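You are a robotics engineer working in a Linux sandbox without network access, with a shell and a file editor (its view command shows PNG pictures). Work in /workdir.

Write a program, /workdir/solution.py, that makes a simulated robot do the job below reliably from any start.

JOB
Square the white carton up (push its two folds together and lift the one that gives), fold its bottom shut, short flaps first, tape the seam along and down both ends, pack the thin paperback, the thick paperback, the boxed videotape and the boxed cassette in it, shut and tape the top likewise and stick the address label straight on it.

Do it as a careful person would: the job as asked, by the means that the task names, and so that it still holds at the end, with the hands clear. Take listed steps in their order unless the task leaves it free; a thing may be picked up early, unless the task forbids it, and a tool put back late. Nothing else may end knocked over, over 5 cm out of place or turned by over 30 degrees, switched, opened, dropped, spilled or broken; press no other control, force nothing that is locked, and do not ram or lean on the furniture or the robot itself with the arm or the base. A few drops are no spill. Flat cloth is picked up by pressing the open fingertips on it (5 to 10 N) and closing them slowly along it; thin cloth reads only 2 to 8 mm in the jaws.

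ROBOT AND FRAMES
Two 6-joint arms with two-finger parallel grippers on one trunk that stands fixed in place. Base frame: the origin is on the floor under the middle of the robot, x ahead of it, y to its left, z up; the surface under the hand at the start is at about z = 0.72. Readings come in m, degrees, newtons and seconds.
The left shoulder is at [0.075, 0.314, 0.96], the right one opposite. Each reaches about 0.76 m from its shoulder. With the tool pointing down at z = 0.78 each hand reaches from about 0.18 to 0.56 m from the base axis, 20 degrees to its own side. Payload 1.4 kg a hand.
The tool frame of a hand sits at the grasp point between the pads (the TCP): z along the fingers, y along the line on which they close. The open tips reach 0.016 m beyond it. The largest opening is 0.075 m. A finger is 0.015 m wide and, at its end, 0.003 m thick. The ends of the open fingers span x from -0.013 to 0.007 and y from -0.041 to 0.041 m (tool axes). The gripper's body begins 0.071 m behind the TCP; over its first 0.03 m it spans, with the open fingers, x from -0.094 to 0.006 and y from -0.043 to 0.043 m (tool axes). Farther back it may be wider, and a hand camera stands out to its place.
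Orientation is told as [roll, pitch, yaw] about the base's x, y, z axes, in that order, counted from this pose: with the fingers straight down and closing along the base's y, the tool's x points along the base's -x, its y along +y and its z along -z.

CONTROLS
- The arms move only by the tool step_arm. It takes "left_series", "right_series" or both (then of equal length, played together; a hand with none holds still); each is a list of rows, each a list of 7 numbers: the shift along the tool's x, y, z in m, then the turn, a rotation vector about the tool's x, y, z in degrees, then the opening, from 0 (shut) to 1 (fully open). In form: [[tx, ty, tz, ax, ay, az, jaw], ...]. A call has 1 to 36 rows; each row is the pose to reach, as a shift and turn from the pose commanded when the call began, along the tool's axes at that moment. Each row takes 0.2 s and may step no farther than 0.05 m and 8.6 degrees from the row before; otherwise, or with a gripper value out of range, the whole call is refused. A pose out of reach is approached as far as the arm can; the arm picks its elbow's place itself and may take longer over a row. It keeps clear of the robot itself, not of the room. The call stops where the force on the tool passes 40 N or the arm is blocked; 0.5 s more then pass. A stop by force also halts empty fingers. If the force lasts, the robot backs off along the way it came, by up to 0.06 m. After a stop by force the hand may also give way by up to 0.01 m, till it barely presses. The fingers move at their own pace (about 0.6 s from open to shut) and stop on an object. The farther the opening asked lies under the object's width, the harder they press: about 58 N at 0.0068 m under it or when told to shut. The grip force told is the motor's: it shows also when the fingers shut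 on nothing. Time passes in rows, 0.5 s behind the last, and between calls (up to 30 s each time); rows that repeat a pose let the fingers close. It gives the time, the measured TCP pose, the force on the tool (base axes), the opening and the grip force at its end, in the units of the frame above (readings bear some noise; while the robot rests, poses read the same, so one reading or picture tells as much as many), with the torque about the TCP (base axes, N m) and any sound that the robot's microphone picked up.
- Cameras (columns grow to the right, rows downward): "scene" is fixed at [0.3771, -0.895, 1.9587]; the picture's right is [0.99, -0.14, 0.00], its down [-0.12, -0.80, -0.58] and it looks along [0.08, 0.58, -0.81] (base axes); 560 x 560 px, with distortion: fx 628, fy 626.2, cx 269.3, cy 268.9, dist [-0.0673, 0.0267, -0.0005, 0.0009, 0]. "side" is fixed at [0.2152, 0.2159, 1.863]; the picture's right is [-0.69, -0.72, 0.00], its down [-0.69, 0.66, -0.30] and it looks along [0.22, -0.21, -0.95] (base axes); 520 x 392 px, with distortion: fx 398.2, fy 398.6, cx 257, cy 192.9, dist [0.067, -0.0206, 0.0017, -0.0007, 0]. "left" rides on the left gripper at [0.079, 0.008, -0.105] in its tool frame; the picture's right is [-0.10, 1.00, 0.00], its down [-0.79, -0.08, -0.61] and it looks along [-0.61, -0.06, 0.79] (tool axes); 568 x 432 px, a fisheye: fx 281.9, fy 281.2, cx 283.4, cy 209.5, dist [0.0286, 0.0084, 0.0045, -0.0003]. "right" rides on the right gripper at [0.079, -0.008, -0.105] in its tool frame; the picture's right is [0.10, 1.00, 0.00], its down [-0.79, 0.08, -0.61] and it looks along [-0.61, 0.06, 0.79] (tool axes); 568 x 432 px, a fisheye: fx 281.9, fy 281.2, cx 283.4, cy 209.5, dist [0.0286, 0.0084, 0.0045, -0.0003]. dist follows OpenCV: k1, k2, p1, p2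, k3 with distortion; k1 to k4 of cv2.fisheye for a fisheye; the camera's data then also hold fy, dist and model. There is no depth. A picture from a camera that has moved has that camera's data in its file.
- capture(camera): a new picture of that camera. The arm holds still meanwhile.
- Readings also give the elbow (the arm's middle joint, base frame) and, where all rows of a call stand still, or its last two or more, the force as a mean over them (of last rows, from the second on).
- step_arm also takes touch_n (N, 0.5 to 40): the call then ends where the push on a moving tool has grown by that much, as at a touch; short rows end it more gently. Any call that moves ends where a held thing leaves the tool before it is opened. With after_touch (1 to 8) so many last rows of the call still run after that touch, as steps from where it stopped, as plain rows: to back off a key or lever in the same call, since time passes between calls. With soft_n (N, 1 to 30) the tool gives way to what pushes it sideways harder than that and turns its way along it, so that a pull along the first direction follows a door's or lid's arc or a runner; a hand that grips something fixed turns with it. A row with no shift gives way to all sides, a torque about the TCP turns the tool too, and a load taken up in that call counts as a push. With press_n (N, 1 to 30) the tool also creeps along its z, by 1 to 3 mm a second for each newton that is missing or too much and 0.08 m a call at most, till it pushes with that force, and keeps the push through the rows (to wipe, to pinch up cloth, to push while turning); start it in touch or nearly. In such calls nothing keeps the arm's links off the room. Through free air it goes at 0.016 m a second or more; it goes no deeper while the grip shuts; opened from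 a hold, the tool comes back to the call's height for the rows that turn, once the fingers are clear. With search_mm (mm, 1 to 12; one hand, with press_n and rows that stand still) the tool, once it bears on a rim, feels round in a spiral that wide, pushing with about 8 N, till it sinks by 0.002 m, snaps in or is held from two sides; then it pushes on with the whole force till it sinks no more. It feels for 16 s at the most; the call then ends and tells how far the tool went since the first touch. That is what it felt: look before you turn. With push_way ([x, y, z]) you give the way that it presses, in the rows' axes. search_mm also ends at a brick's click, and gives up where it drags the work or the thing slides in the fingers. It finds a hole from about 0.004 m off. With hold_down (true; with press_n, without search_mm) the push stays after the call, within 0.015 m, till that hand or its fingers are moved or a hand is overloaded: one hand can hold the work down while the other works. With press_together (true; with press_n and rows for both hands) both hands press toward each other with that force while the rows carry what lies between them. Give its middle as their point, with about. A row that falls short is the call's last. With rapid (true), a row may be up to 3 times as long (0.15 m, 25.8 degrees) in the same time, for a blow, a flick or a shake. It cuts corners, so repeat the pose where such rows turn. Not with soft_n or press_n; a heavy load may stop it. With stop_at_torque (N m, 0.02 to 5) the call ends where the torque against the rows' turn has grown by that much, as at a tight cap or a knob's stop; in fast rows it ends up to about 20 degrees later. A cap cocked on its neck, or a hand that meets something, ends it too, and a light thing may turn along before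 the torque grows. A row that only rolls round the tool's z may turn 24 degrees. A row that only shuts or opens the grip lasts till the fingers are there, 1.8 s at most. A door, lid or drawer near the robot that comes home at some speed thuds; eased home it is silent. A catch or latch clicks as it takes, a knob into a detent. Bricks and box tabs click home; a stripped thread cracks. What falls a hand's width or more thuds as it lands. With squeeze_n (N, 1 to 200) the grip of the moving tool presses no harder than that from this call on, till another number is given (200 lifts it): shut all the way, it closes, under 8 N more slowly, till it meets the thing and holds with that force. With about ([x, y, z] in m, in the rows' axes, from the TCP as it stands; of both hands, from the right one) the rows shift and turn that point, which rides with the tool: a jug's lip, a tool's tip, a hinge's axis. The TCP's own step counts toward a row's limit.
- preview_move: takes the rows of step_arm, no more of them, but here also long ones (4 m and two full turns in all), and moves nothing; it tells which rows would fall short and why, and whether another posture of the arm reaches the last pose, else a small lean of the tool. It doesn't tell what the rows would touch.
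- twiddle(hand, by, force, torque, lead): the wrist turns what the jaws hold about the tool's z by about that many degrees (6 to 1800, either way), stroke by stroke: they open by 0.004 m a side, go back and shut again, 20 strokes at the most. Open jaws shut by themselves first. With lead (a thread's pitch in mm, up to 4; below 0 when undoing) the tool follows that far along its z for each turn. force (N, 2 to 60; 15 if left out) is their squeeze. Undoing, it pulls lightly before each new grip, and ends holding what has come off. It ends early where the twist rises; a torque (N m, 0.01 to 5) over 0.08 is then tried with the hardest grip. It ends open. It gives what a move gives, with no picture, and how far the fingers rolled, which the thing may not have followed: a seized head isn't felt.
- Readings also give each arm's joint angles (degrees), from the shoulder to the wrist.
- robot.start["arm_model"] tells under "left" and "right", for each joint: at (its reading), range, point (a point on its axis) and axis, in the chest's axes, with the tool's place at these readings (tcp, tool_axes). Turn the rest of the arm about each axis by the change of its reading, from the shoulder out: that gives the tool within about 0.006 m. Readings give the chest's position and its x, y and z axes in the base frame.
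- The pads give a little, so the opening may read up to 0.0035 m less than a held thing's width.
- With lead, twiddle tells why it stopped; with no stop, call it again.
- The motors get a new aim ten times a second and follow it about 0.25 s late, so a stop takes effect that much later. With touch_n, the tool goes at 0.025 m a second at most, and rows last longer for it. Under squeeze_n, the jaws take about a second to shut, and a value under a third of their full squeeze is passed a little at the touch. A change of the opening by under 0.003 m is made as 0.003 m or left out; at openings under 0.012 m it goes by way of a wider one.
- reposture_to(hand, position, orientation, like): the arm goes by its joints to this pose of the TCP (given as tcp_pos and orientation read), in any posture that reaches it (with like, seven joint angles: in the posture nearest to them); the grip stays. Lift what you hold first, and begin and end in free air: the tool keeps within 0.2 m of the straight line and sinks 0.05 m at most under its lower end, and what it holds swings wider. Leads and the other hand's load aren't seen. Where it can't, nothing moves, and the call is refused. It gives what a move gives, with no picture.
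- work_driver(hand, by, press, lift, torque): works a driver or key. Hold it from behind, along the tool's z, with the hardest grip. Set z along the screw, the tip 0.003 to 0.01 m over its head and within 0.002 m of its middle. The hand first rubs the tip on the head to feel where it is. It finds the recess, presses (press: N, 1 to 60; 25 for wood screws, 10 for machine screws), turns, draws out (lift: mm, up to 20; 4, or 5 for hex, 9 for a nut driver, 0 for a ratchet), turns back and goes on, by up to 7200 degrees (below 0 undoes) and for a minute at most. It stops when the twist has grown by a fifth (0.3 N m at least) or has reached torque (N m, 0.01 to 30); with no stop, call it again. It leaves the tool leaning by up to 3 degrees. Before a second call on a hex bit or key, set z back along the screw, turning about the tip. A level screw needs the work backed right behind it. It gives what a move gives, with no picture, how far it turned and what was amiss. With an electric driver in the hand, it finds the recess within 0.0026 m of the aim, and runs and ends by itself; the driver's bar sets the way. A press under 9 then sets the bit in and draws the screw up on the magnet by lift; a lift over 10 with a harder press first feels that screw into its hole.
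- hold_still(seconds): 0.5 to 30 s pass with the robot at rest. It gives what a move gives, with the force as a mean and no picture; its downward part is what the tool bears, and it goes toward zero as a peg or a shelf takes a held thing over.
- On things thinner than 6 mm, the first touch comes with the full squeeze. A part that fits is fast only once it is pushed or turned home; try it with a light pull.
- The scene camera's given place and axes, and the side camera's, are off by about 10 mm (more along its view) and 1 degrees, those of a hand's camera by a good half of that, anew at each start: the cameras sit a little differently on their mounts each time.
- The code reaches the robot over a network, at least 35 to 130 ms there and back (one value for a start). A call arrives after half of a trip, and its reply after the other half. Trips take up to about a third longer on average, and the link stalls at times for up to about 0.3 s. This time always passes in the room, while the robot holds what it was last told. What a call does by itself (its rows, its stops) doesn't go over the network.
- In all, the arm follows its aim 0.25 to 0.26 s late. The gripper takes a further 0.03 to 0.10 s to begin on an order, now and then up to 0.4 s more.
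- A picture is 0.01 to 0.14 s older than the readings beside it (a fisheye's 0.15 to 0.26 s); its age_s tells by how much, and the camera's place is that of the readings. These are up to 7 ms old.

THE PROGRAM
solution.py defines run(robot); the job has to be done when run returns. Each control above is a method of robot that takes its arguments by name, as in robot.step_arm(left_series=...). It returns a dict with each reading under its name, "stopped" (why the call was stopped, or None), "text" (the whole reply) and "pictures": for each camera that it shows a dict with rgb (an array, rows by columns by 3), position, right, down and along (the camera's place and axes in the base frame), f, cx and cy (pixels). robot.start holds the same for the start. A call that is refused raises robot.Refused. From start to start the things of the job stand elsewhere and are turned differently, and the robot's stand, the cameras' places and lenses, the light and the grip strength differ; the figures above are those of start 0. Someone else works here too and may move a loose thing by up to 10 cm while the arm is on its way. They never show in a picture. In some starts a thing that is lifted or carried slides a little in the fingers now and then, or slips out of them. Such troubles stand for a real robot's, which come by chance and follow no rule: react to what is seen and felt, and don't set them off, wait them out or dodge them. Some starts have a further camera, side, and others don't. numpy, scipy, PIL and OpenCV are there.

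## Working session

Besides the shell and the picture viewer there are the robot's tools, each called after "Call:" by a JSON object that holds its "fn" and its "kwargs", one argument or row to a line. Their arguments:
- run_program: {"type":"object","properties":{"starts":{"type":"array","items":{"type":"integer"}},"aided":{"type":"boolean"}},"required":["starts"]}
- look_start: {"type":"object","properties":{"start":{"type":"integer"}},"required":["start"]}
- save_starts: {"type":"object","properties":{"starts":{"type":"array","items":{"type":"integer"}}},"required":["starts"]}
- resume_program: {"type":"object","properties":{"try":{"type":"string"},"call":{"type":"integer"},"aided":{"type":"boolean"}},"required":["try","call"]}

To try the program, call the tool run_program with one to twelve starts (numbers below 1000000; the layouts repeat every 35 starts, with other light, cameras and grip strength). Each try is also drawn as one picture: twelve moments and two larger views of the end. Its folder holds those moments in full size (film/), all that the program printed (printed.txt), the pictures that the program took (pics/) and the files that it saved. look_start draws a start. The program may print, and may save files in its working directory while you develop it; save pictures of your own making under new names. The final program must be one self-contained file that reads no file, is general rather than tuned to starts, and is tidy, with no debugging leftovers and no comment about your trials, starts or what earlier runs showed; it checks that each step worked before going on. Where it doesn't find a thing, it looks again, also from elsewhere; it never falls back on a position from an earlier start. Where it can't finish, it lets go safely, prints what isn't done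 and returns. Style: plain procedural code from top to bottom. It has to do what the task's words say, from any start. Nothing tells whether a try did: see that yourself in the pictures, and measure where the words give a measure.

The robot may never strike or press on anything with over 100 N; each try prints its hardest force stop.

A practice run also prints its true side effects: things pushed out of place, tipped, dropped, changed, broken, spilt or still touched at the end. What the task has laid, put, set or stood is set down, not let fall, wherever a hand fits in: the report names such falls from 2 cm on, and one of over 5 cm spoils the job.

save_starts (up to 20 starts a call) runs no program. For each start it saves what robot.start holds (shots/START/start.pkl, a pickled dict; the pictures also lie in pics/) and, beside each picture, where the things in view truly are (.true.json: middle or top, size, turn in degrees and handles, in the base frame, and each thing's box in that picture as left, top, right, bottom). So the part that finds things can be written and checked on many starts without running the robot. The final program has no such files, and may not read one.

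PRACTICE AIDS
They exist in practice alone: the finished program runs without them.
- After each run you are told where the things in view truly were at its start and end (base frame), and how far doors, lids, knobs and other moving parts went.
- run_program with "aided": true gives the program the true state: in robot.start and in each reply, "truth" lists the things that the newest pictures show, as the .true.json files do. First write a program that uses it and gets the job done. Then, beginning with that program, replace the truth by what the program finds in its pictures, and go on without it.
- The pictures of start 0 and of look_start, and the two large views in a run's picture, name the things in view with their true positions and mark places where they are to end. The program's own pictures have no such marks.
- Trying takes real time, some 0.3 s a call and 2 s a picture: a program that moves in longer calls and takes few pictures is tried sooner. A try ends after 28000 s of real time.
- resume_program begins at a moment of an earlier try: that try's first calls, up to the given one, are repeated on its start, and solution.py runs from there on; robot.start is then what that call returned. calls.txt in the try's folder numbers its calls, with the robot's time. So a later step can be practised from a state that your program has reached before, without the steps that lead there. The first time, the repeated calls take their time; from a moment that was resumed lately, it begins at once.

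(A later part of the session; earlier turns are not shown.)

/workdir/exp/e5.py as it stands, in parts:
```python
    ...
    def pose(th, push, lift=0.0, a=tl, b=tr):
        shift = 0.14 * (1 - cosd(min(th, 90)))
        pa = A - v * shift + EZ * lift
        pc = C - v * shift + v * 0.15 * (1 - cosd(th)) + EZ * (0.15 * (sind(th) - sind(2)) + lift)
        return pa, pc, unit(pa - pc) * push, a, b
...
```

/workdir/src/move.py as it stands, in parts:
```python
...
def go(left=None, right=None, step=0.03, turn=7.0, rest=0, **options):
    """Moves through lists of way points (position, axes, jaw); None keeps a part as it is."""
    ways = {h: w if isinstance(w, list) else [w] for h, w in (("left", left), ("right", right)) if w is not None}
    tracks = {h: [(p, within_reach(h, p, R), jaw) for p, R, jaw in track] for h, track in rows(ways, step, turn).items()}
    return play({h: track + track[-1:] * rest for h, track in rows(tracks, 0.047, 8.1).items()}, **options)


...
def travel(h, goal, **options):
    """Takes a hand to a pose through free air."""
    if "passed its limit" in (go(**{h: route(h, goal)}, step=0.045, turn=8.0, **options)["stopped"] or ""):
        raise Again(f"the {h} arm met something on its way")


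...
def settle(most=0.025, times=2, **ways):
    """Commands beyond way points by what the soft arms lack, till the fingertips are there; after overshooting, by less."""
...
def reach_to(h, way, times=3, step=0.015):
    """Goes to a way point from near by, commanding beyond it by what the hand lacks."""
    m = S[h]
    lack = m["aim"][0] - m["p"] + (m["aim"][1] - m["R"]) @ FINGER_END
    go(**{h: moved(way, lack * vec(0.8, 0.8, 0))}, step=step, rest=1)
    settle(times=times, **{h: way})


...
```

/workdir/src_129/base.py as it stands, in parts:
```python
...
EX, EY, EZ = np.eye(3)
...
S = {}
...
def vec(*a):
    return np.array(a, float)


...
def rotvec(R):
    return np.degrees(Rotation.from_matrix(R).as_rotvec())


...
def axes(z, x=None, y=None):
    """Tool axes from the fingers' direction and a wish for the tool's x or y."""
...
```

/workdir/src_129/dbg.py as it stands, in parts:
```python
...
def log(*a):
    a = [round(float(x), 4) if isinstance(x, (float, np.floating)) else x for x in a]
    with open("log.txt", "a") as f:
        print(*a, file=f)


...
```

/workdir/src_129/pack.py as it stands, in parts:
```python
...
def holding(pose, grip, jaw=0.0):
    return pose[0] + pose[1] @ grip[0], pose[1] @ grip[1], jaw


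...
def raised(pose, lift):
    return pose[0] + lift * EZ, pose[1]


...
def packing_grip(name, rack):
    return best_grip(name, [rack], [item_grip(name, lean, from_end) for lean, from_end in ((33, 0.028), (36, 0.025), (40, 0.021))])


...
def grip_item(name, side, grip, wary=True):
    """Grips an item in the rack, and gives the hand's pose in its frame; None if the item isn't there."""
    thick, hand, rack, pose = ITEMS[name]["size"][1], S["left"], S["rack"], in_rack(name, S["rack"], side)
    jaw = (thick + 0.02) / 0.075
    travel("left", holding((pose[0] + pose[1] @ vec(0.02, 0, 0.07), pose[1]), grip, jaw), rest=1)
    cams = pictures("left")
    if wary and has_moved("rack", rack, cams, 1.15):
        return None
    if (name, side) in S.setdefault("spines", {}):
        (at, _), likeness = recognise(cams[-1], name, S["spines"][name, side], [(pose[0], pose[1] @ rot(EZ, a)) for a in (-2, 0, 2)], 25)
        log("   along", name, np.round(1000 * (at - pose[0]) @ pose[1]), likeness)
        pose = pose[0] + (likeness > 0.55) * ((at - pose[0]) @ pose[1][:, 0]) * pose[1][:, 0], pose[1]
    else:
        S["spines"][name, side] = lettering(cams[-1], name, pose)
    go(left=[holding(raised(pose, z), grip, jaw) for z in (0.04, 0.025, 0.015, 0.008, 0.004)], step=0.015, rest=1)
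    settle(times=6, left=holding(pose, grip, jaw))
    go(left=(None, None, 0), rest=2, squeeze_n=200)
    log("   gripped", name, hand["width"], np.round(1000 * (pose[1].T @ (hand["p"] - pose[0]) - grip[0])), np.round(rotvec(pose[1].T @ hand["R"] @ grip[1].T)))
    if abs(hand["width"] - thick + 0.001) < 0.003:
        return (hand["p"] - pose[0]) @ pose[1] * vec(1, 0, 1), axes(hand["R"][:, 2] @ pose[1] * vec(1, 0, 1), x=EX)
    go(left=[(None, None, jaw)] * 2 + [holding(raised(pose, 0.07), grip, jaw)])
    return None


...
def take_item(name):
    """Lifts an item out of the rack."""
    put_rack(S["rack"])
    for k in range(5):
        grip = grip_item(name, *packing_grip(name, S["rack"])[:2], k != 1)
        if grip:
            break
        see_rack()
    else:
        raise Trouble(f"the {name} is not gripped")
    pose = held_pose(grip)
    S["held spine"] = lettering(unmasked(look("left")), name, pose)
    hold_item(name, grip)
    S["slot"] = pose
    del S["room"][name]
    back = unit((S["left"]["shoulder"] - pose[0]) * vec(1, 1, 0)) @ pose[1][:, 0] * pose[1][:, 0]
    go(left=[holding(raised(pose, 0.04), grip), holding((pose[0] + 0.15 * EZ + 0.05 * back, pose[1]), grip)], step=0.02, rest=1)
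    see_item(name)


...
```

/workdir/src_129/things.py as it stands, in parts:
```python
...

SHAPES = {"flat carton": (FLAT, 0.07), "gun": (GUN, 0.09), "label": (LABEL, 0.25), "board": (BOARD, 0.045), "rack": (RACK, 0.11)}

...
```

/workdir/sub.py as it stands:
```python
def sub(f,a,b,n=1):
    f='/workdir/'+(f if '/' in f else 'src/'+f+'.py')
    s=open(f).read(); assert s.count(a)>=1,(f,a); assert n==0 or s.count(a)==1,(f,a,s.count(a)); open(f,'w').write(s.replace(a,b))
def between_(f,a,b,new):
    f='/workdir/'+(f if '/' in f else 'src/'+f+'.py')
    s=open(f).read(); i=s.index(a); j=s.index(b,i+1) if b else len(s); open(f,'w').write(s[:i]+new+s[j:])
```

View /workdir/v/a.png

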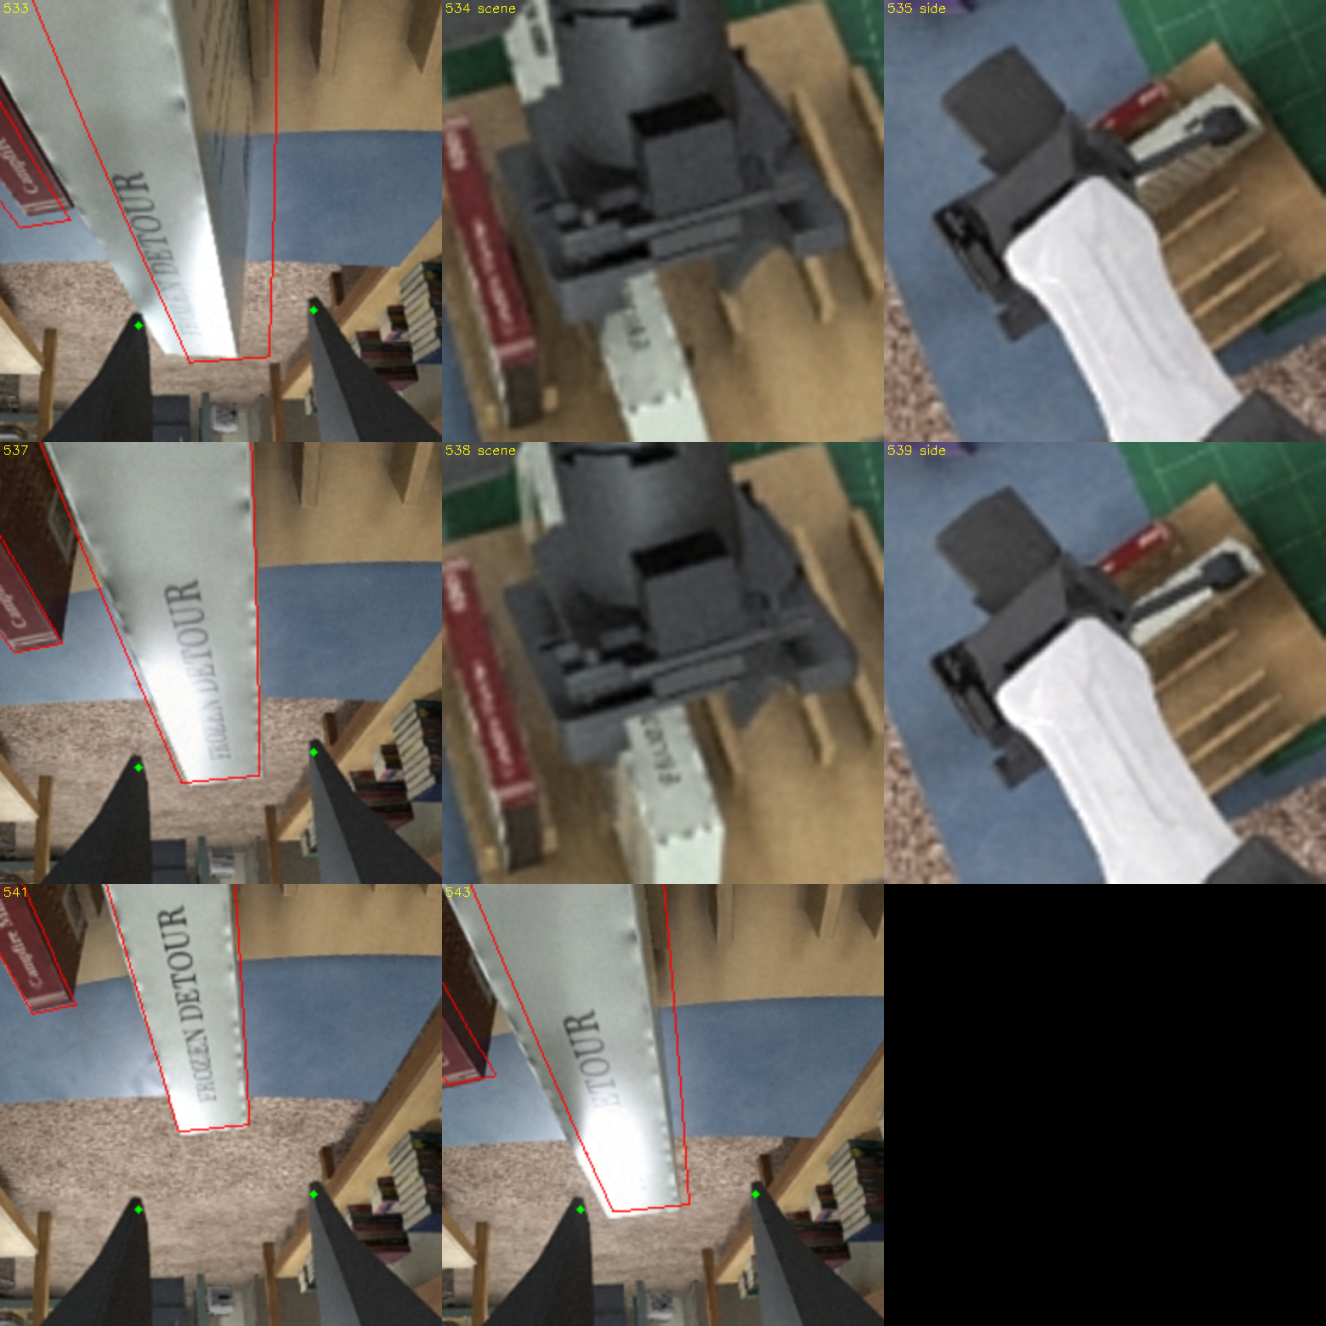

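```bash
cd /workdir; cat > /tmp/e.py <<'E'
exec(open('sub.py').read())
sub('pack','''    jaw = (thick + 0.02) / 0.075
    travel("left", holding((pose[0] + pose[1] @ vec(0.02, 0, 0.07)''','''    jaw = (thick + 0.028) / 0.075
    travel("left", holding((pose[0] + pose[1] @ vec(0.02, 0, 0.07)''')
between_('pack','''    go(left=[holding(raised(pose, z), grip, jaw) for z in (0.04, 0.025''','''    go(left=[(None, None, jaw)] * 2 + [holding(raised(pose, 0.07), grip, jaw)])''','''    go(left=[holding(raised(pose, z), grip, jaw) for z in (0.055, 0.042)], step=0.015, rest=1)
    log("   above", np.round(1000 * (pose[1].T @ (hand["p"] - pose[0]) - grip[0])))
    reach_to("left", holding(raised(pose, 0.004), grip, jaw), 0, 0.008)
    log("   down", np.round(1000 * (pose[1].T @ (hand["p"] - pose[0]) - grip[0])), hand["force"])
    if hand["p"][2] - holding(pose, grip)[0][2] < 0.014:
        settle(times=6, left=holding(pose, grip, jaw))
        go(left=(None, None, 0), rest=2, squeeze_n=200)
        log("   gripped", name, hand["width"], np.round(1000 * (pose[1].T @ (hand["p"] - pose[0]) - grip[0])), np.round(rotvec(pose[1].T @ hand["R"] @ grip[1].T)))
        if abs(hand["width"] - thick + 0.001) < 0.003:
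            return (hand["p"] - pose[0]) @ pose[1] * vec(1, 0, 1), axes(hand["R"][:, 2] @ pose[1] * vec(1, 0, 1), x=EX)
''')
sub('pack','''    for k in range(5):
        grip = grip_item(name, *packing_grip(name, S["rack"])[:2], k != 1)
''','''    for k, nudge in enumerate((0, 0, 0.006, -0.006, 0, 0)):
        side, (at, R), _ = packing_grip(name, S["rack"])
        grip = grip_item(name, side, (at + nudge * EY, R), k != 1)
''')
E
python3 /tmp/e.py; cat sub.py; sed -n '/^def grip_item/,/^def place_for_rack/p' src/pack.py; RES="129_start134:422" ./mk.sh src/main.py
```

```text
def sub(f,a,b,n=1):
    f='/workdir/'+(f if '/' in f else 'src/'+f+'.py')
    s=open(f).read(); assert s.count(a)>=1,(f,a); assert n==0 or s.count(a)==1,(f,a,s.count(a)); open(f,'w').write(s.replace(a,b))
def between_(f,a,b,new):
    f='/workdir/'+(f if '/' in f else 'src/'+f+'.py')
    s=open(f).read(); i=s.index(a); j=s.index(b,i+1) if b else len(s); open(f,'w').write(s[:i]+new+s[j:])
def grip_item(name, side, grip, wary=True):
    """Grips an item in the rack, and gives the hand's pose in its frame; None if the item isn't there."""
    thick, hand, rack, pose = ITEMS[name]["size"][1], S["left"], S["rack"], in_rack(name, S["rack"], side)
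    jaw = (thick + 0.028) / 0.075
    travel("left", holding((pose[0] + pose[1] @ vec(0.02, 0, 0.07), pose[1]), grip, jaw), rest=1)
    cams = pictures("left")
    if wary and has_moved("rack", rack, cams, 1.15):
        return None
    if (name, side) in S.setdefault("spines", {}):
        (at, _), likeness = recognise(cams[-1], name, S["spines"][name, side], [(pose[0], pose[1] @ rot(EZ, a)) for a in (-2, 0, 2)], 25)
        log("   along", name, np.round(1000 * (at - pose[0]) @ pose[1]), likeness)
        pose = pose[0] + (likeness > 0.55) * ((at - pose[0]) @ pose[1][:, 0]) * pose[1][:, 0], pose[1]
    else:
        S["spines"][name, side] = lettering(cams[-1], name, pose)
    go(left=[holding(raised(pose, z), grip, jaw) for z in (0.055, 0.042)], step=0.015, rest=1)
    log("   above", np.round(1000 * (pose[1].T @ (hand["p"] - pose[0]) - grip[0])))
    reach_to("left", holding(raised(pose, 0.004), grip, jaw), 0, 0.008)
    log("   down", np.round(1000 * (pose[1].T @ (hand["p"] - pose[0]) - grip[0])), hand["force"])
    if hand["p"][2] - holding(pose, grip)[0][2] < 0.014:
        settle(times=6, left=holding(pose, grip, jaw))
        go(left=(None, None, 0), rest=2, squeeze_n=200)
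        log("   gripped", name, hand["width"], np.round(1000 * (pose[1].T @ (hand["p"] - pose[0]) - grip[0])), np.round(rotvec(pose[1].T @ hand["R"] @ grip[1].T)))
        if abs(hand["width"] - thick + 0.001) < 0.003:
            return (hand["p"] - pose[0]) @ pose[1] * vec(1, 0, 1), axes(hand["R"][:, 2] @ pose[1] * vec(1, 0, 1), x=EX)
    go(left=[(None, None, jaw)] * 2 + [holding(raised(pose, 0.07), grip, jaw)])
    return None


def place_for_rack(names, home):
```

```bash
cd /workdir; cat > /tmp/e.py <<'E'
exec(open('sub.py').read())
sub('pack','''    reach_to("left", holding(raised(pose, 0.004), grip, jaw), 0, 0.008)
''','''    lack = (hand["aim"][0] - hand["p"]) * vec(0.8, 0.8, 0)
    go(left=[holding(raised((pose[0] + lack, pose[1]), z), grip, jaw) for z in (0.036, 0.025, 0.015, 0.008, 0.004)], step=0.015, rest=1)
''')
sub('pack','[0][2] < 0.014:','[0][2] < 0.012:')
E
python3 /tmp/e.py; RES="129_start134:422" ./mk.sh src/main.py
```

```text
(no output)
```

Call:
{"fn": "resume_program", "kwargs": {
  "try": "129_start134",
  "call": 422,
  "aided": true
}}

```text
start 134: the program ran to its end; ended at 1221 s after 434 calls; force stops 0; side effects: none; picture: runs/132_start134/film.png
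truly, at the start (base frame, m): white carton middle [0.435, 0.138, 0.722], turned -62.0 degrees; thin paperback middle [0.308, 0.381, 0.782], turned 11.0 degrees; white carton inside top [0.385, 0.112, 0.798], turned -62.0 degrees; thick paperback middle [0.363, 0.392, 0.783], turned 11.0 degrees; boxed videotape middle [0.422, 0.403, 0.78], turned 11.0 degrees; boxed cassette middle [0.474, 0.413, 0.763], turned 11.0 degrees; address label middle [0.391, -0.409, 0.803], turned -90.0 degrees; white carton front bottom flap middle [0.346, 0.091, 0.722], turned to 0.0 degrees (shut 90.0, open 0.0); white carton left bottom flap middle [0.333, 0.124, 0.728], turned to 0.0 degrees (shut 90.0, open 0.0); white carton back bottom flap middle [0.416, -0.041, 0.731], turned to 0.0 degrees (shut 90.0, open 0.0); white carton left wall middle [0.419, 0.169, 0.728], turned to 2.0 degrees (shut 90.0, open 0.0); order rack middle [0.391, 0.397, 0.735], turned 11.0 degrees; white carton back wall middle [0.505, 0.006, 0.731], turned to 178.0 degrees (shut 90.0, open 0.0); white carton left top flap middle [0.505, 0.215, 0.728], turned to 0.0 degrees (shut 90.0, open 0.0); white carton front top flap middle [0.525, 0.186, 0.722], turned to 0.0 degrees (shut 90.0, open 0.0); blue tape gun middle [0.455, -0.268, 0.757], turned 2.0 degrees
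truly, at the end (base frame, m): white carton middle [0.485, -0.042, 0.785], turned -95.0 degrees; address label middle [0.389, -0.035, 0.85], turned -5.0 degrees; white carton right top flap middle [0.402, -0.11, 0.844], turned to 89.9 degrees (shut 90.0, open 0.0); white carton back top flap middle [0.37, -0.034, 0.848], turned to 90.2 degrees (shut 90.0, open 0.0); white carton right wall middle [0.399, -0.148, 0.785], turned to 89.4 degrees (shut 90.0, open 0.0); white carton left top flap middle [0.415, 0.037, 0.844], turned to 89.9 degrees (shut 90.0, open 0.0); white carton front top flap middle [0.447, -0.039, 0.848], turned to 90.1 degrees (shut 90.0, open 0.0); white carton left wall middle [0.418, 0.075, 0.785], turned to 89.4 degrees (shut 90.0, open 0.0); white carton back wall middle [0.332, -0.031, 0.785], turned to 90.6 degrees (shut 90.0, open 0.0); blue tape gun middle [0.449, -0.272, 0.757], turned 0.0 degrees; label feeder middle [0.417, -0.41, 0.765], turned -90.0 degrees; taping board middle [0.456, -0.342, 0.724], turned -90.0 degrees; order rack middle [0.389, 0.397, 0.735], turned 11.0 degrees
truly, parts that move: white carton front bottom flap turns from 90 (shut) to 0 (open) degrees: 0 at the start, -4.3 to 90.3 on the way, 90 at the end; white carton left bottom flap turns from 90 (shut) to 0 (open) degrees: 0 at the start, -1 to 103.6 on the way, 89.7 at the end; white carton back bottom flap turns from 90 (shut) to 0 (open) degrees: 0 at the start, -26 to 90.3 on the way, 90 at the end; white carton left wall turns from 90 (shut) to 0 (open) degrees: 2 at the start, 2 to 135 on the way, 89.4 at the end; white carton back wall turns from 90 (shut) to 0 (open) degrees: 178 at the start, 45 to 178 on the way, 90.6 at the end; white carton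 left top flap turns from 90 (shut) to 0 (open) degrees: 0 at the start, -0.4 to 94 on the way, 89.9 at the end; white carton front top flap turns from 90 (shut) to 0 (open) degrees: 0 at the start, -15.7 to 90.3 on the way, 90.1 at the end; white carton back top flap turns from 90 (shut) to 0 (open) degrees: 0 at the start, -2.6 to 90.3 on the way, 90.2 at the end
The carton is packed, taped and labelled.
```

```bash
cd /workdir; grep -E "above|down|gripped|mark|AGAIN|TROUBLE|!!|I off" runs/132_start134/log.txt | cut -c1-200
```

```text
   above [-0. -0. 45.]
   down [ 0. -0.  7.] [0.4 0.1 1. ]
   gripped thin paperback 0.0197 [ 1.  2. -2.] [ 0. -0.  0.]
#### mark over call 448 t 657.7
   I off n=460: thin [-16. -29.  57.] y-8 t90
#### mark pack the thin paperback call 460 t 674.4
   above [ 2. -2. 43.]
   down [0. 1. 5.] [-0.3 -0.2  1.6]
   gripped thick paperback 0.0299 [0. 2. 0.] [ 0. -0.  0.]
#### mark over call 482 t 700.4
   I off n=494: thin [-16. -52.  57.] y-17 t90 thick [ -9. -26.  58.] y-28 t90
#### mark pack the thick paperback call 494 t 719.0
   above [ 2. -2. 44.]
   down [0. 1. 7.] [-0.4 -0.8  1.4]
   gripped boxed videotape 0.0269 [-1.  4.  1.] [ 1. -0.  0.]
#### mark over call 520 t 748.9
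   I off n=532: thin [-19. -57.  58.] y-14 t90 thick [-12. -32.  58.] y-24 t90 boxed [-14.   0.  56.] y-23 t90
#### mark pack the boxed videotape call 532 t 766.7
   above [ 2. -0. 46.]
   down [ 0. -0.  7.] [-0.3 -0.7  1.5]
   gripped boxed cassette 0.0163 [-1.  2. -0.] [ 1. -1.  0.]
#### mark over call 555 t 793.8
   I off n=567: thin [-24. -52.  58.] y-8 t90 thick [-17. -26.  59.] y-14 t90 boxed [-23.   3.  56.] y-11 t90 boxed [-67.  66.  37.] y1 t90
#### mark pack the boxed cassette call 567 t 810.4
#### mark crease the near top flap call 595 t 858.3
#### mark fold the short top flaps call 640 t 931.4
#### mark fold the long top flaps call 658 t 969.2
#### mark parked call 658 t 969.2
#### mark held call 674 t 984.8
#### mark hold call 735 t 1055.1
#### mark tape the top call 778 t 1114.1
#### mark put the tape gun back call 789 t 1129.4
#### mark peeled call 829 t 1179.9
#### mark stick the label on call 856 t 1220.6
```

```bash
cd /workdir; cat src/gun.py; cat anom.sh
```

```text
# ---------------------------------------------------------------- handling the tape gun

ROLL, ROLLER = vec(0.13, 0.027, 0.0235), vec(0.234, -0.033, 0.002)
GUN_BALLS = np.vstack([line((-0.05, 0, 0), (0.05, 0, 0), 6, 0.014), line((0.16, -0.02, 0), (0.228, -0.022, 0), 4, 0.025)]
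                      + [[0.129 + 0.025 * cosd(a), 0.027 + 0.025 * sind(a), 0, 0.029] for a in range(0, 360, 45)])


def gun_grip(x, slope, side):
    """A hand's pose in the gun's frame; side is -1 where the hand's camera is over the tape roll."""
    return vec(x, 0, -0.004), axes((cosd(slope), 0, -sind(slope)), y=side * EY)


PLAIN_GRIP, TAPING_GRIP = gun_grip(0.018, 90, 1), gun_grip(0.04, 88, -1)


def over_gun(spot, grip, lift=0.0, jaw=0.0):
    R = rot(EZ, spot[1])
    return spot[0] + R @ grip[0] + (HANDLE - TABLE + lift) * EZ, R @ grip[1], jaw


def gun_balls(spot, lift=0.0):
    return np.c_[GUN_BALLS[:, :3] @ rot(EZ, spot[1]).T + spot[0] + (HANDLE - TABLE + lift) * EZ, GUN_BALLS[:, 3]]


def parking():
    """A place on the board where the gun lies turned so far that the hand can also take it the other way round."""
    board, things = S["board"], obstacles("table", "gun", "board")

    def spot(x):
        return beside(board, x[0], x[1]), board[1] + x[2]

    def merit(x):
        rests = vec((0.1, 0.02), (0.15, 0.02)) @ rot(EZ, x[2])[:2, :2].T + x[:2]
        ways = [over_gun(spot(x), grip, lift, 0.6) for grip in (PLAIN_GRIP, TAPING_GRIP) for lift in (0, 0.06)]
        return min(gap(gun_balls(spot(x)), things), ease("right", ways, "table", "gun", "board"), (vec(0.165, 0.13) - np.abs(rests)).min(),
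                   0.02 if x[2] > 0 else 0.015)
    starts = [(x, y, yaw) for x, y in ((-0.19, -0.03), (-0.19, 0.0), (-0.17, 0.02)) for yaw in (35, 50, 65, 80)]
    starts += [(x, y, yaw) for x, y in ((0, 0.1), (0.04, 0.1), (-0.04, 0.12)) for yaw in (-50, -65, -80)]
    x, room = search(merit, starts, (0.015, 0.015, 6), 200)
    log("   parking", x, room)
    return spot(x)


def gun_load(at, R):
    return np.c_[(GUN_BALLS[:, :3] - at) @ R, GUN_BALLS[:, 3]]


def hold_gun(at, R):
    """Notes the hand's pose in the frame of the gun that it holds."""
    S["grip"] = at, R
    S["right"].update(load=[gun_load(at, R)], weight=(4.5, (vec(0.11, 0.01, 0) - at) @ R))


def see_gun():
    """Notes how far the gun has slid and tipped in the fingers, by the edges of its tape roll in the hand's camera."""
    cam, hand, (at, R) = unmasked(look("right")), S["right"], S["grip"]
    warm = np.clip(cv2.GaussianBlur(paint(cam, "warm"), (0, 0), 1.5), 0, 0.7)
    rings = ROLL + vec(0.0392, 0.0368, 0.0548, 0.0572)[:, None, None] * np.array([(cosd(a), sind(a), 0) for a in range(100, 261, 4)])

    def merit(x):
        values, seen = sample(cam, warm, project(cam, hand["p"] + (rings - at - (x[0], x[1], 0)) @ rot(EY, x[2]) @ R @ hand["R"].T))
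        return ((values[::2] - values[1::2]) * (seen[::2] & seen[1::2])).mean()
    x, contrast = search(merit, [(x / 1000, 0, pitch) for x in range(-24, 9, 2) for pitch in range(-24, 7, 2)], (0.001, 0.001, 0.7), 200)
    log("   see gun", np.round(x * (1000, 1000, 1), 1), contrast, hand["width"])
    if contrast > 0.2:
        hold_gun(at + x[0] * EX, rot(EY, x[2]) @ R)


def room_at_gun(spot, grip):
    return ease("right", [over_gun(spot, grip, lift, 0.64) for lift in (0, 0.04)], "table", "board", "gun")


def drag_gun(shift):
    """Slides the gun with the fingertips pressed on the middle of its tape roll."""
    hub, R = beside(S["gun"], *ROLL[:2], 0.786 - TABLE), rot(EZ, S["gun"][1]) @ rot(EY, -15) @ DOWN
    travel("right", finger(hub + 0.03 * EZ, R, 0))
    reach_to("right", finger(hub + 0.008 * EZ, R, 0))
    go(right=[leaning("right", finger(hub + part * shift, R, 0), 8 * part * unit(shift) - 12 * EZ) for part in (0, 0.3, 1)], step=0.008, rest=1)
    show("dragged", ["right"])
    go(right=[(S["right"]["p"], R), (S["right"]["p"] + 0.05 * EZ,)])
    put("gun", (S["gun"][0] + shift, S["gun"][1]))


def take_gun(grip):
    """Grips the gun's handle, and notes how the gun lies in the hand."""
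    hand = S["right"]
    for _ in range(6):
        old = S["gun"]
        travel("right", over_gun(old, grip, 0.1, 1.0), rest=1)
        put("gun", spot_of("gun", pictures("right"), old[0], 0.12, old[1], 40, ["right"]))
        at, yaw = spot = S["gun"]
        log("   room at gun", room_at_gun(spot, grip))
        if grip is TAPING_GRIP and room_at_gun(spot, grip) < 0:
            raise Again("the tape gun lies the wrong way")
        if np.linalg.norm(at - old[0]) > 0.02 or abs(wrapped(yaw - old[1])) > 8:
            continue
        if room_at_gun(spot, grip) < 0:
            drag_gun(max((rot(EZ, a) @ vec(0.03, 0, 0) for a in range(0, 360, 30)), key=lambda shift: room_at_gun((at + shift, yaw), grip)))
            continue
        for lift in (0.04, 0.0):
            reach_to("right", over_gun(spot, grip, lift, 0.64))
        go(right=(None, None, 0), rest=2, squeeze_n=200)
        x, _, z = (hand["p"] - at - (HANDLE - TABLE) * EZ) @ rot(EZ, yaw)
        if 0.016 < hand["width"] < 0.028 and z < 0.006:
            hold_gun(vec(x, 0, z), axes((hand["R"][:, 2] @ rot(EZ, yaw)) * vec(1, 0, 1), y=grip[1][:, 1]))
            S.setdefault("gun's place", spot)
            del S["room"]["gun"]
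            tg("taken")
            return
        let_go("right", 0.6, 0.08 * EZ)
    raise Trouble("the tape gun is not gripped")


def lay_gun(spot):
    go(right=[over_gun(spot, S["grip"], 0.025), over_gun(spot, S["grip"], -0.002)], step=0.008, rest=1)
    let_go("right", 0.6, 0.1 * EZ)
    put("gun", spot)


def park_held_gun():
    see_gun()
    travel("right", over_gun(S["parking"], S["grip"], 0.07), rest=1)
    see_gun()
    lay_gun(S["parking"])


def shift_gun(to):
    """Carries the gun from where it lies to another place on the board."""
    take_gun(PLAIN_GRIP)
    at, yaw = S["gun"]
    spots = [(at + t * (to[0] - at), yaw + t * wrapped(to[1] - yaw)) for t in np.linspace(0, 1, 7)]
    lift = max((0.025, 0.09), key=lambda z: min(ease("right", [over_gun(spot, S["grip"], z) for spot in spots[1:-1]], "table", "board"), 0.008))
    go(right=[over_gun(spot, S["grip"], lift) for spot in spots], step=0.02)
    snap("right"); tg("carried %g" % lift)
    lay_gun(to)


def find_fallen_gun(near):
    """Finds the gun near a point. If its handle has come to rest on the label feeder, it is lifted off and laid flat."""
    for _ in range(4):
        aside("right")
        cams = pictures() + [view("right", near, least=0.38)]
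        flat, propped = (contrast_at(cams, shapes, near, 0.25, np.arange(-180, 180, 4), 0.004) for shapes in (GUN, PROPPED_GUN))
        log("   fallen", flat, propped); tg("fallen")
        if propped[2] < max(flat[2], 0.65):
            break
        spot, S["grip"] = (propped[0] + 0.07 * EZ, propped[1]), PLAIN_GRIP
        put("gun", spot)
        travel("right", over_gun(spot, PLAIN_GRIP, 0.08, 1.0))
        reach_to("right", over_gun(spot, PLAIN_GRIP, 0, 1.0))
        go(right=(None, None, 0), rest=2, squeeze_n=200)
        tg("gripped")
        go(right=[over_gun(spot, PLAIN_GRIP, 0.03), over_gun(S["parking"], PLAIN_GRIP, 0.1)], step=0.02)
        tg("carried")
        lay_gun(S["parking"])
    put("gun", spot_of("gun", cams, near, 0.25, hands=["right"]))


def recover_gun():
    """Lays the gun down if it is still held, or looks for it below the hand from which it has slipped."""
    if S["right"]["load"]:
        park_held_gun()
    if "gun" not in S["room"]:
        hand, (at, R) = S["right"], S["grip"]
        find_fallen_gun((hand["p"] - hand["R"] @ R.T @ at) * vec(1, 1, 0) + TABLE * EZ)


def park_gun():
    recover_gun()
    if room_at_gun(S["gun"], TAPING_GRIP) < 0.003:
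        shift_gun(S["parking"])


def return_gun():
    recover_gun()
    at, yaw = S["gun's place"]
    if np.linalg.norm(S["gun"][0] - at) > 0.015 or abs(wrapped(S["gun"][1] - yaw)) > 8:
        shift_gun((at, yaw))
#!/bin/bash
# anomalies of the runs matching a glob
for d in $(ls -d runs/${1}* | sort -t t -k3 -n); do echo "== $d"
grep -E "AGAIN|TROUBLE|!!|brown|locate again|showing|~~" $d/log.txt | grep -vE "~~.*heard: (rip|snap|, )*'|row 3 .left hand.: the held thing left" | sed -E "s/np.float64\(([0-9.]{1,4})[0-9]*\)/\1/g; s/  +/ /g" | sed -E "s/step_arm stopped in //; s/the force on the tool //; s/; the commanded.*//" | cut -c1-${W:-170} | tr '\n' '|'; echo; done
```

```bash
cd /workdir; sed -i 's/"gun": (GUN, 0.09)/"gun": (GUN, 0.15)/' src/things.py; ./mk.sh src/main.py
```

```text
(no output)
```

Call:
{"fn": "run_program", "kwargs": {
  "starts": [200,204,170,171,172,173,174,175,176,177,178,179],
  "aided": true
}}

```text
start 200: the program ran to its end; ended at 1221 s after 859 calls; force stops 0; side effects: none; picture: runs/133_start200/film.png
truly, at the start (base frame, m): white carton middle [0.39, -0.027, 0.722], turned -93.0 degrees; thin paperback middle [0.416, 0.339, 0.782], turned -60.0 degrees; white carton inside top [0.333, -0.024, 0.798], turned -93.0 degrees; thick paperback middle [0.445, 0.291, 0.783], turned -60.0 degrees; boxed videotape middle [0.475, 0.239, 0.78], turned -60.0 degrees; boxed cassette middle [0.501, 0.193, 0.763], turned -60.0 degrees; address label middle [0.354, -0.523, 0.803], turned -84.0 degrees; white carton back bottom flap middle [0.281, -0.172, 0.731], turned to 0.0 degrees (shut 90.0, open 0.0); white carton front bottom flap middle [0.289, -0.022, 0.722], turned to 0.0 degrees (shut 90.0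, open 0.0); white carton left bottom flap middle [0.294, 0.013, 0.728], turned to 0.0 degrees (shut 90.0, open 0.0); white carton back wall middle [0.383, -0.177, 0.731], turned to 178.0 degrees (shut 90.0, open 0.0); white carton left wall middle [0.392, 0.008, 0.728], turned to 2.0 degrees (shut 90.0, open 0.0); white carton back top flap middle [0.484, -0.182, 0.731], turned to 0.0 degrees (shut 90.0, open 0.0); white carton front top flap middle [0.491, -0.032, 0.722], turned to 0.0 degrees (shut 90.0, open 0.0); white carton left top flap middle [0.489, 0.003, 0.728], turned to 0.0 degrees (shut 90.0, open 0.0); blue tape gun middle [0.404, -0.376, 0.757], turned 8.0 degrees
truly, at the end (base frame, m): white carton middle [0.497, -0.022, 0.785], turned -95.0 degrees; address label middle [0.399, -0.023, 0.85], turned -6.0 degrees; white carton right top flap middle [0.414, -0.089, 0.844], turned to 89.8 degrees (shut 90.0, open 0.0); white carton left top flap middle [0.427, 0.058, 0.844], turned to 89.8 degrees (shut 90.0, open 0.0); white carton right wall middle [0.41, -0.127, 0.785], turned to 89.8 degrees (shut 90.0, open 0.0); white carton back top flap middle [0.382, -0.012, 0.848], turned to 90.1 degrees (shut 90.0, open 0.0); white carton left wall middle [0.43, 0.096, 0.785], turned to 89.8 degrees (shut 90.0, open 0.0); white carton front top flap middle [0.459, -0.019, 0.848], turned to 90.1 degrees (shut 90.0, open 0.0); white carton back wall middle [0.344, -0.009, 0.785], turned to 90.2 degrees (shut 90.0, open 0.0); blue tape gun middle [0.404, -0.375, 0.757], turned 6.0 degrees; order rack middle [0.459, 0.266, 0.735], turned -60.0 degrees; taping board middle [0.412, -0.449, 0.724], turned -84.0 degrees; label feeder middle [0.38, -0.521, 0.765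], turned -84.0 degrees
truly, parts that move: white carton back bottom flap turns from 90 (shut) to 0 (open) degrees: 0 at the start, -15.6 to 90.3 on the way, 90 at the end; white carton front bottom flap turns from 90 (shut) to 0 (open) degrees: 0 at the start, -1.7 to 90.3 on the way, 90.1 at the end; white carton left bottom flap turns from 90 (shut) to 0 (open) degrees: 0 at the start, -3.2 to 104.9 on the way, 89.7 at the end; white carton back wall turns from 90 (shut) to 0 (open) degrees: 178 at the start, 45 to 178 on the way, 90.2 at the end; white carton left wall turns from 90 (shut) to 0 (open) degrees: 2 at the start, 2 to 135 on the way, 89.8 at the end; white carton back top flap turns from 90 (shut) to 0 (open) degrees: 0 at the start, -1.1 to 90.3 on the way, 90.1 at the end; white carton front top flap turns from 90 (shut) to 0 (open) degrees: 0 at the start, -15.6 to 90.3 on the way, 90.1 at the end; white carton left top flap turns from 90 (shut) to 0 (open) degrees: 0 at the start, 0 to 94.1 on the way, 89.8 at the end
The carton is packed, taped and labelled.

start 204: the program ran to its end; ended at 1219 s after 829 calls; force stops 0; side effects: none; picture: runs/133_start204/film.png
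truly, at the start (base frame, m): white carton middle [0.435, 0.138, 0.722], turned -62.0 degrees; thin paperback middle [0.309, 0.381, 0.782], turned 11.0 degrees; white carton inside top [0.385, 0.112, 0.798], turned -62.0 degrees; thick paperback middle [0.364, 0.392, 0.783], turned 11.0 degrees; boxed videotape middle [0.422, 0.403, 0.78], turned 11.0 degrees; boxed cassette middle [0.474, 0.413, 0.763], turned 11.0 degrees; address label middle [0.391, -0.41, 0.803], turned -90.0 degrees; label feeder middle [0.417, -0.41, 0.765], turned -90.0 degrees; order rack middle [0.391, 0.397, 0.735], turned 11.0 degrees; taping board middle [0.456, -0.342, 0.724], turned -90.0 degrees; blue tape gun middle [0.455, -0.268, 0.757], turned 2.0 degrees; white carton left wall middle [0.419, 0.169, 0.728], turned to 2.0 degrees (shut 90.0, open 0.0); white carton left top flap middle [0.505, 0.215, 0.728], turned to 0.0 degrees (shut 90.0, open 0.0); white carton left bottom flap middle [0.333, 0.124, 0.728], turned to 0.0 degrees (shut 90.0, open 0.0); white carton front top flap middle [0.525, 0.186, 0.722], turned to 0.0 degrees (shut 90.0, open 0.0); white carton front bottom flap middle [0.346, 0.091, 0.722], turned to 0.0 degrees (shut 90.0, open 0.0)
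truly, at the end (base frame, m): white carton middle [0.483, -0.049, 0.785], turned -94.0 degrees; address label middle [0.388, -0.046, 0.85], turned -4.0 degrees; white carton right top flap middle [0.401, -0.117, 0.844], turned to 89.8 degrees (shut 90.0, open 0.0); white carton back top flap middle [0.368, -0.041, 0.848], turned to 90.1 degrees (shut 90.0, open 0.0); white carton right wall middle [0.399, -0.155, 0.785], turned to 89.9 degrees (shut 90.0, open 0.0); white carton left top flap middle [0.411, 0.03, 0.844], turned to 89.8 degrees (shut 90.0, open 0.0); white carton front top flap middle [0.445, -0.046, 0.848], turned to 90.1 degrees (shut 90.0, open 0.0); white carton back wall middle [0.33, -0.039, 0.785], turned to 90.1 degrees (shut 90.0, open 0.0); white carton left wall middle [0.414, 0.068, 0.785], turned to 89.9 degrees (shut 90.0, open 0.0); blue tape gun middle [0.453, -0.281, 0.757], turned 0.0 degrees; label feeder middle [0.417, -0.41, 0.765], turned -90.0 degrees; taping board middle [0.456, -0.342, 0.724], turned -90.0 degrees; order rack middle [0.39, 0.397, 0.735], turned 11.0 degrees
truly, parts that move: white carton left wall turns from 90 (shut) to 0 (open) degrees: 2 at the start, 2 to 135 on the way, 89.9 at the end; white carton left top flap turns from 90 (shut) to 0 (open) degrees: 0 at the start, 0 to 94.1 on the way, 89.8 at the end; white carton left bottom flap turns from 90 (shut) to 0 (open) degrees: 0 at the start, 0 to 107.9 on the way, 89.7 at the end; white carton front top flap turns from 90 (shut) to 0 (open) degrees: 0 at the start, -8.7 to 90.3 on the way, 90.1 at the end; white carton front bottom flap turns from 90 (shut) to 0 (open) degrees: 0 at the start, -2.8 to 90.3 on the way, 90.1 at the end; white carton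 right bottom flap turns from 90 (shut) to 0 (open) degrees: -0 at the start, -0 to 119.9 on the way, 89.7 at the end; white carton back bottom flap turns from 90 (shut) to 0 (open) degrees: 0 at the start, -15 to 90.3 on the way, 90 at the end; white carton back wall turns from 90 (shut) to 0 (open) degrees: 178 at the start, 45 to 178 on the way, 90.1 at the end
The carton is packed, taped and labelled.

start 170: the program ran to its end; ended at 1096 s after 780 calls; force stops 0; side effects: none; picture: runs/133_start170/film.png
truly, at the start (base frame, m): white carton middle [0.503, -0.06, 0.722], turned -99.0 degrees; thin paperback middle [0.496, 0.227, 0.782], turned 110.0 degrees; white carton inside top [0.447, -0.051, 0.798], turned -99.0 degrees; thick paperback middle [0.476, 0.28, 0.783], turned 110.0 degrees; boxed videotape middle [0.455, 0.336, 0.78], turned 110.0 degrees; boxed cassette middle [0.437, 0.385, 0.763], turned 110.0 degrees; address label middle [0.444, -0.567, 0.803], turned -94.0 degrees; label feeder middle [0.47, -0.569, 0.765], turned -94.0 degrees; blue tape gun middle [0.517, -0.43, 0.757], turned -2.0 degrees; white carton right bottom flap middle [0.377, -0.227, 0.724], turned to -0.0 degrees (shut 90.0, open 0.0); taping board middle [0.514, -0.504, 0.724], turned -94.0 degrees; order rack middle [0.466, 0.306, 0.735], turned 110.0 degrees; white carton back bottom flap middle [0.379, -0.192, 0.731], turned to 0.0 degrees (shut 90.0, open 0.0); white carton right wall middle [0.473, -0.243, 0.724], turned to 2.0 degrees (shut 90.0, open 0.0); white carton back wall middle [0.479, -0.208, 0.731], turned to 178.0 degrees (shut 90.0, open 0.0)
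truly, at the end (base frame, m): white carton middle [0.512, -0.028, 0.785], turned -96.0 degrees; address label middle [0.421, -0.015, 0.85], turned -6.0 degrees; white carton right top flap middle [0.428, -0.094, 0.844], turned to 89.9 degrees (shut 90.0, open 0.0); white carton left top flap middle [0.444, 0.053, 0.844], turned to 89.9 degrees (shut 90.0, open 0.0); white carton back top flap middle [0.398, -0.016, 0.848], turned to 90.2 degrees (shut 90.0, open 0.0); white carton right wall middle [0.424, -0.132, 0.785], turned to 89.8 degrees (shut 90.0, open 0.0); white carton left wall middle [0.448, 0.091, 0.785], turned to 89.8 degrees (shut 90.0, open 0.0); white carton front top flap middle [0.474, -0.024, 0.848], turned to 90.1 degrees (shut 90.0, open 0.0); white carton back wall middle [0.36, -0.012, 0.785], turned to 90.2 degrees (shut 90.0, open 0.0); order rack middle [0.466, 0.306, 0.735], turned 110.0 degrees; blue tape gun middle [0.515, -0.429, 0.757], turned -2.0 degrees
truly, parts that move: white carton right bottom flap turns from 90 (shut) to 0 (open) degrees: -0 at the start, -0 to 118.8 on the way, 89.7 at the end; white carton back bottom flap turns from 90 (shut) to 0 (open) degrees: 0 at the start, -10 to 90.3 on the way, 90 at the end; white carton right wall turns from 90 (shut) to 0 (open) degrees: 2 at the start, 2 to 135 on the way, 89.8 at the end; white carton back wall turns from 90 (shut) to 0 (open) degrees: 178 at the start, 45 to 178 on the way, 90.2 at the end; white carton back top flap turns from 90 (shut) to 0 (open) degrees: 0 at the start, -0.5 to 90.3 on the way, 90.2 at the end; white carton front bottom flap turns from 90 (shut) to 0 (open) degrees: 0 at the start, -2.9 to 90.3 on the way, 90.1 at the end; white carton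 left bottom flap turns from 90 (shut) to 0 (open) degrees: 0 at the start, 0 to 104.4 on the way, 89.7 at the end; white carton left wall turns from 90 (shut) to 0 (open) degrees: 2 at the start, 2 to 135 on the way, 89.8 at the end
The carton is packed, taped and labelled.

start 171: the program ran to its end; ended at 1375 s after 882 calls; force stops 0; side effects: none; picture: runs/133_start171/film.png
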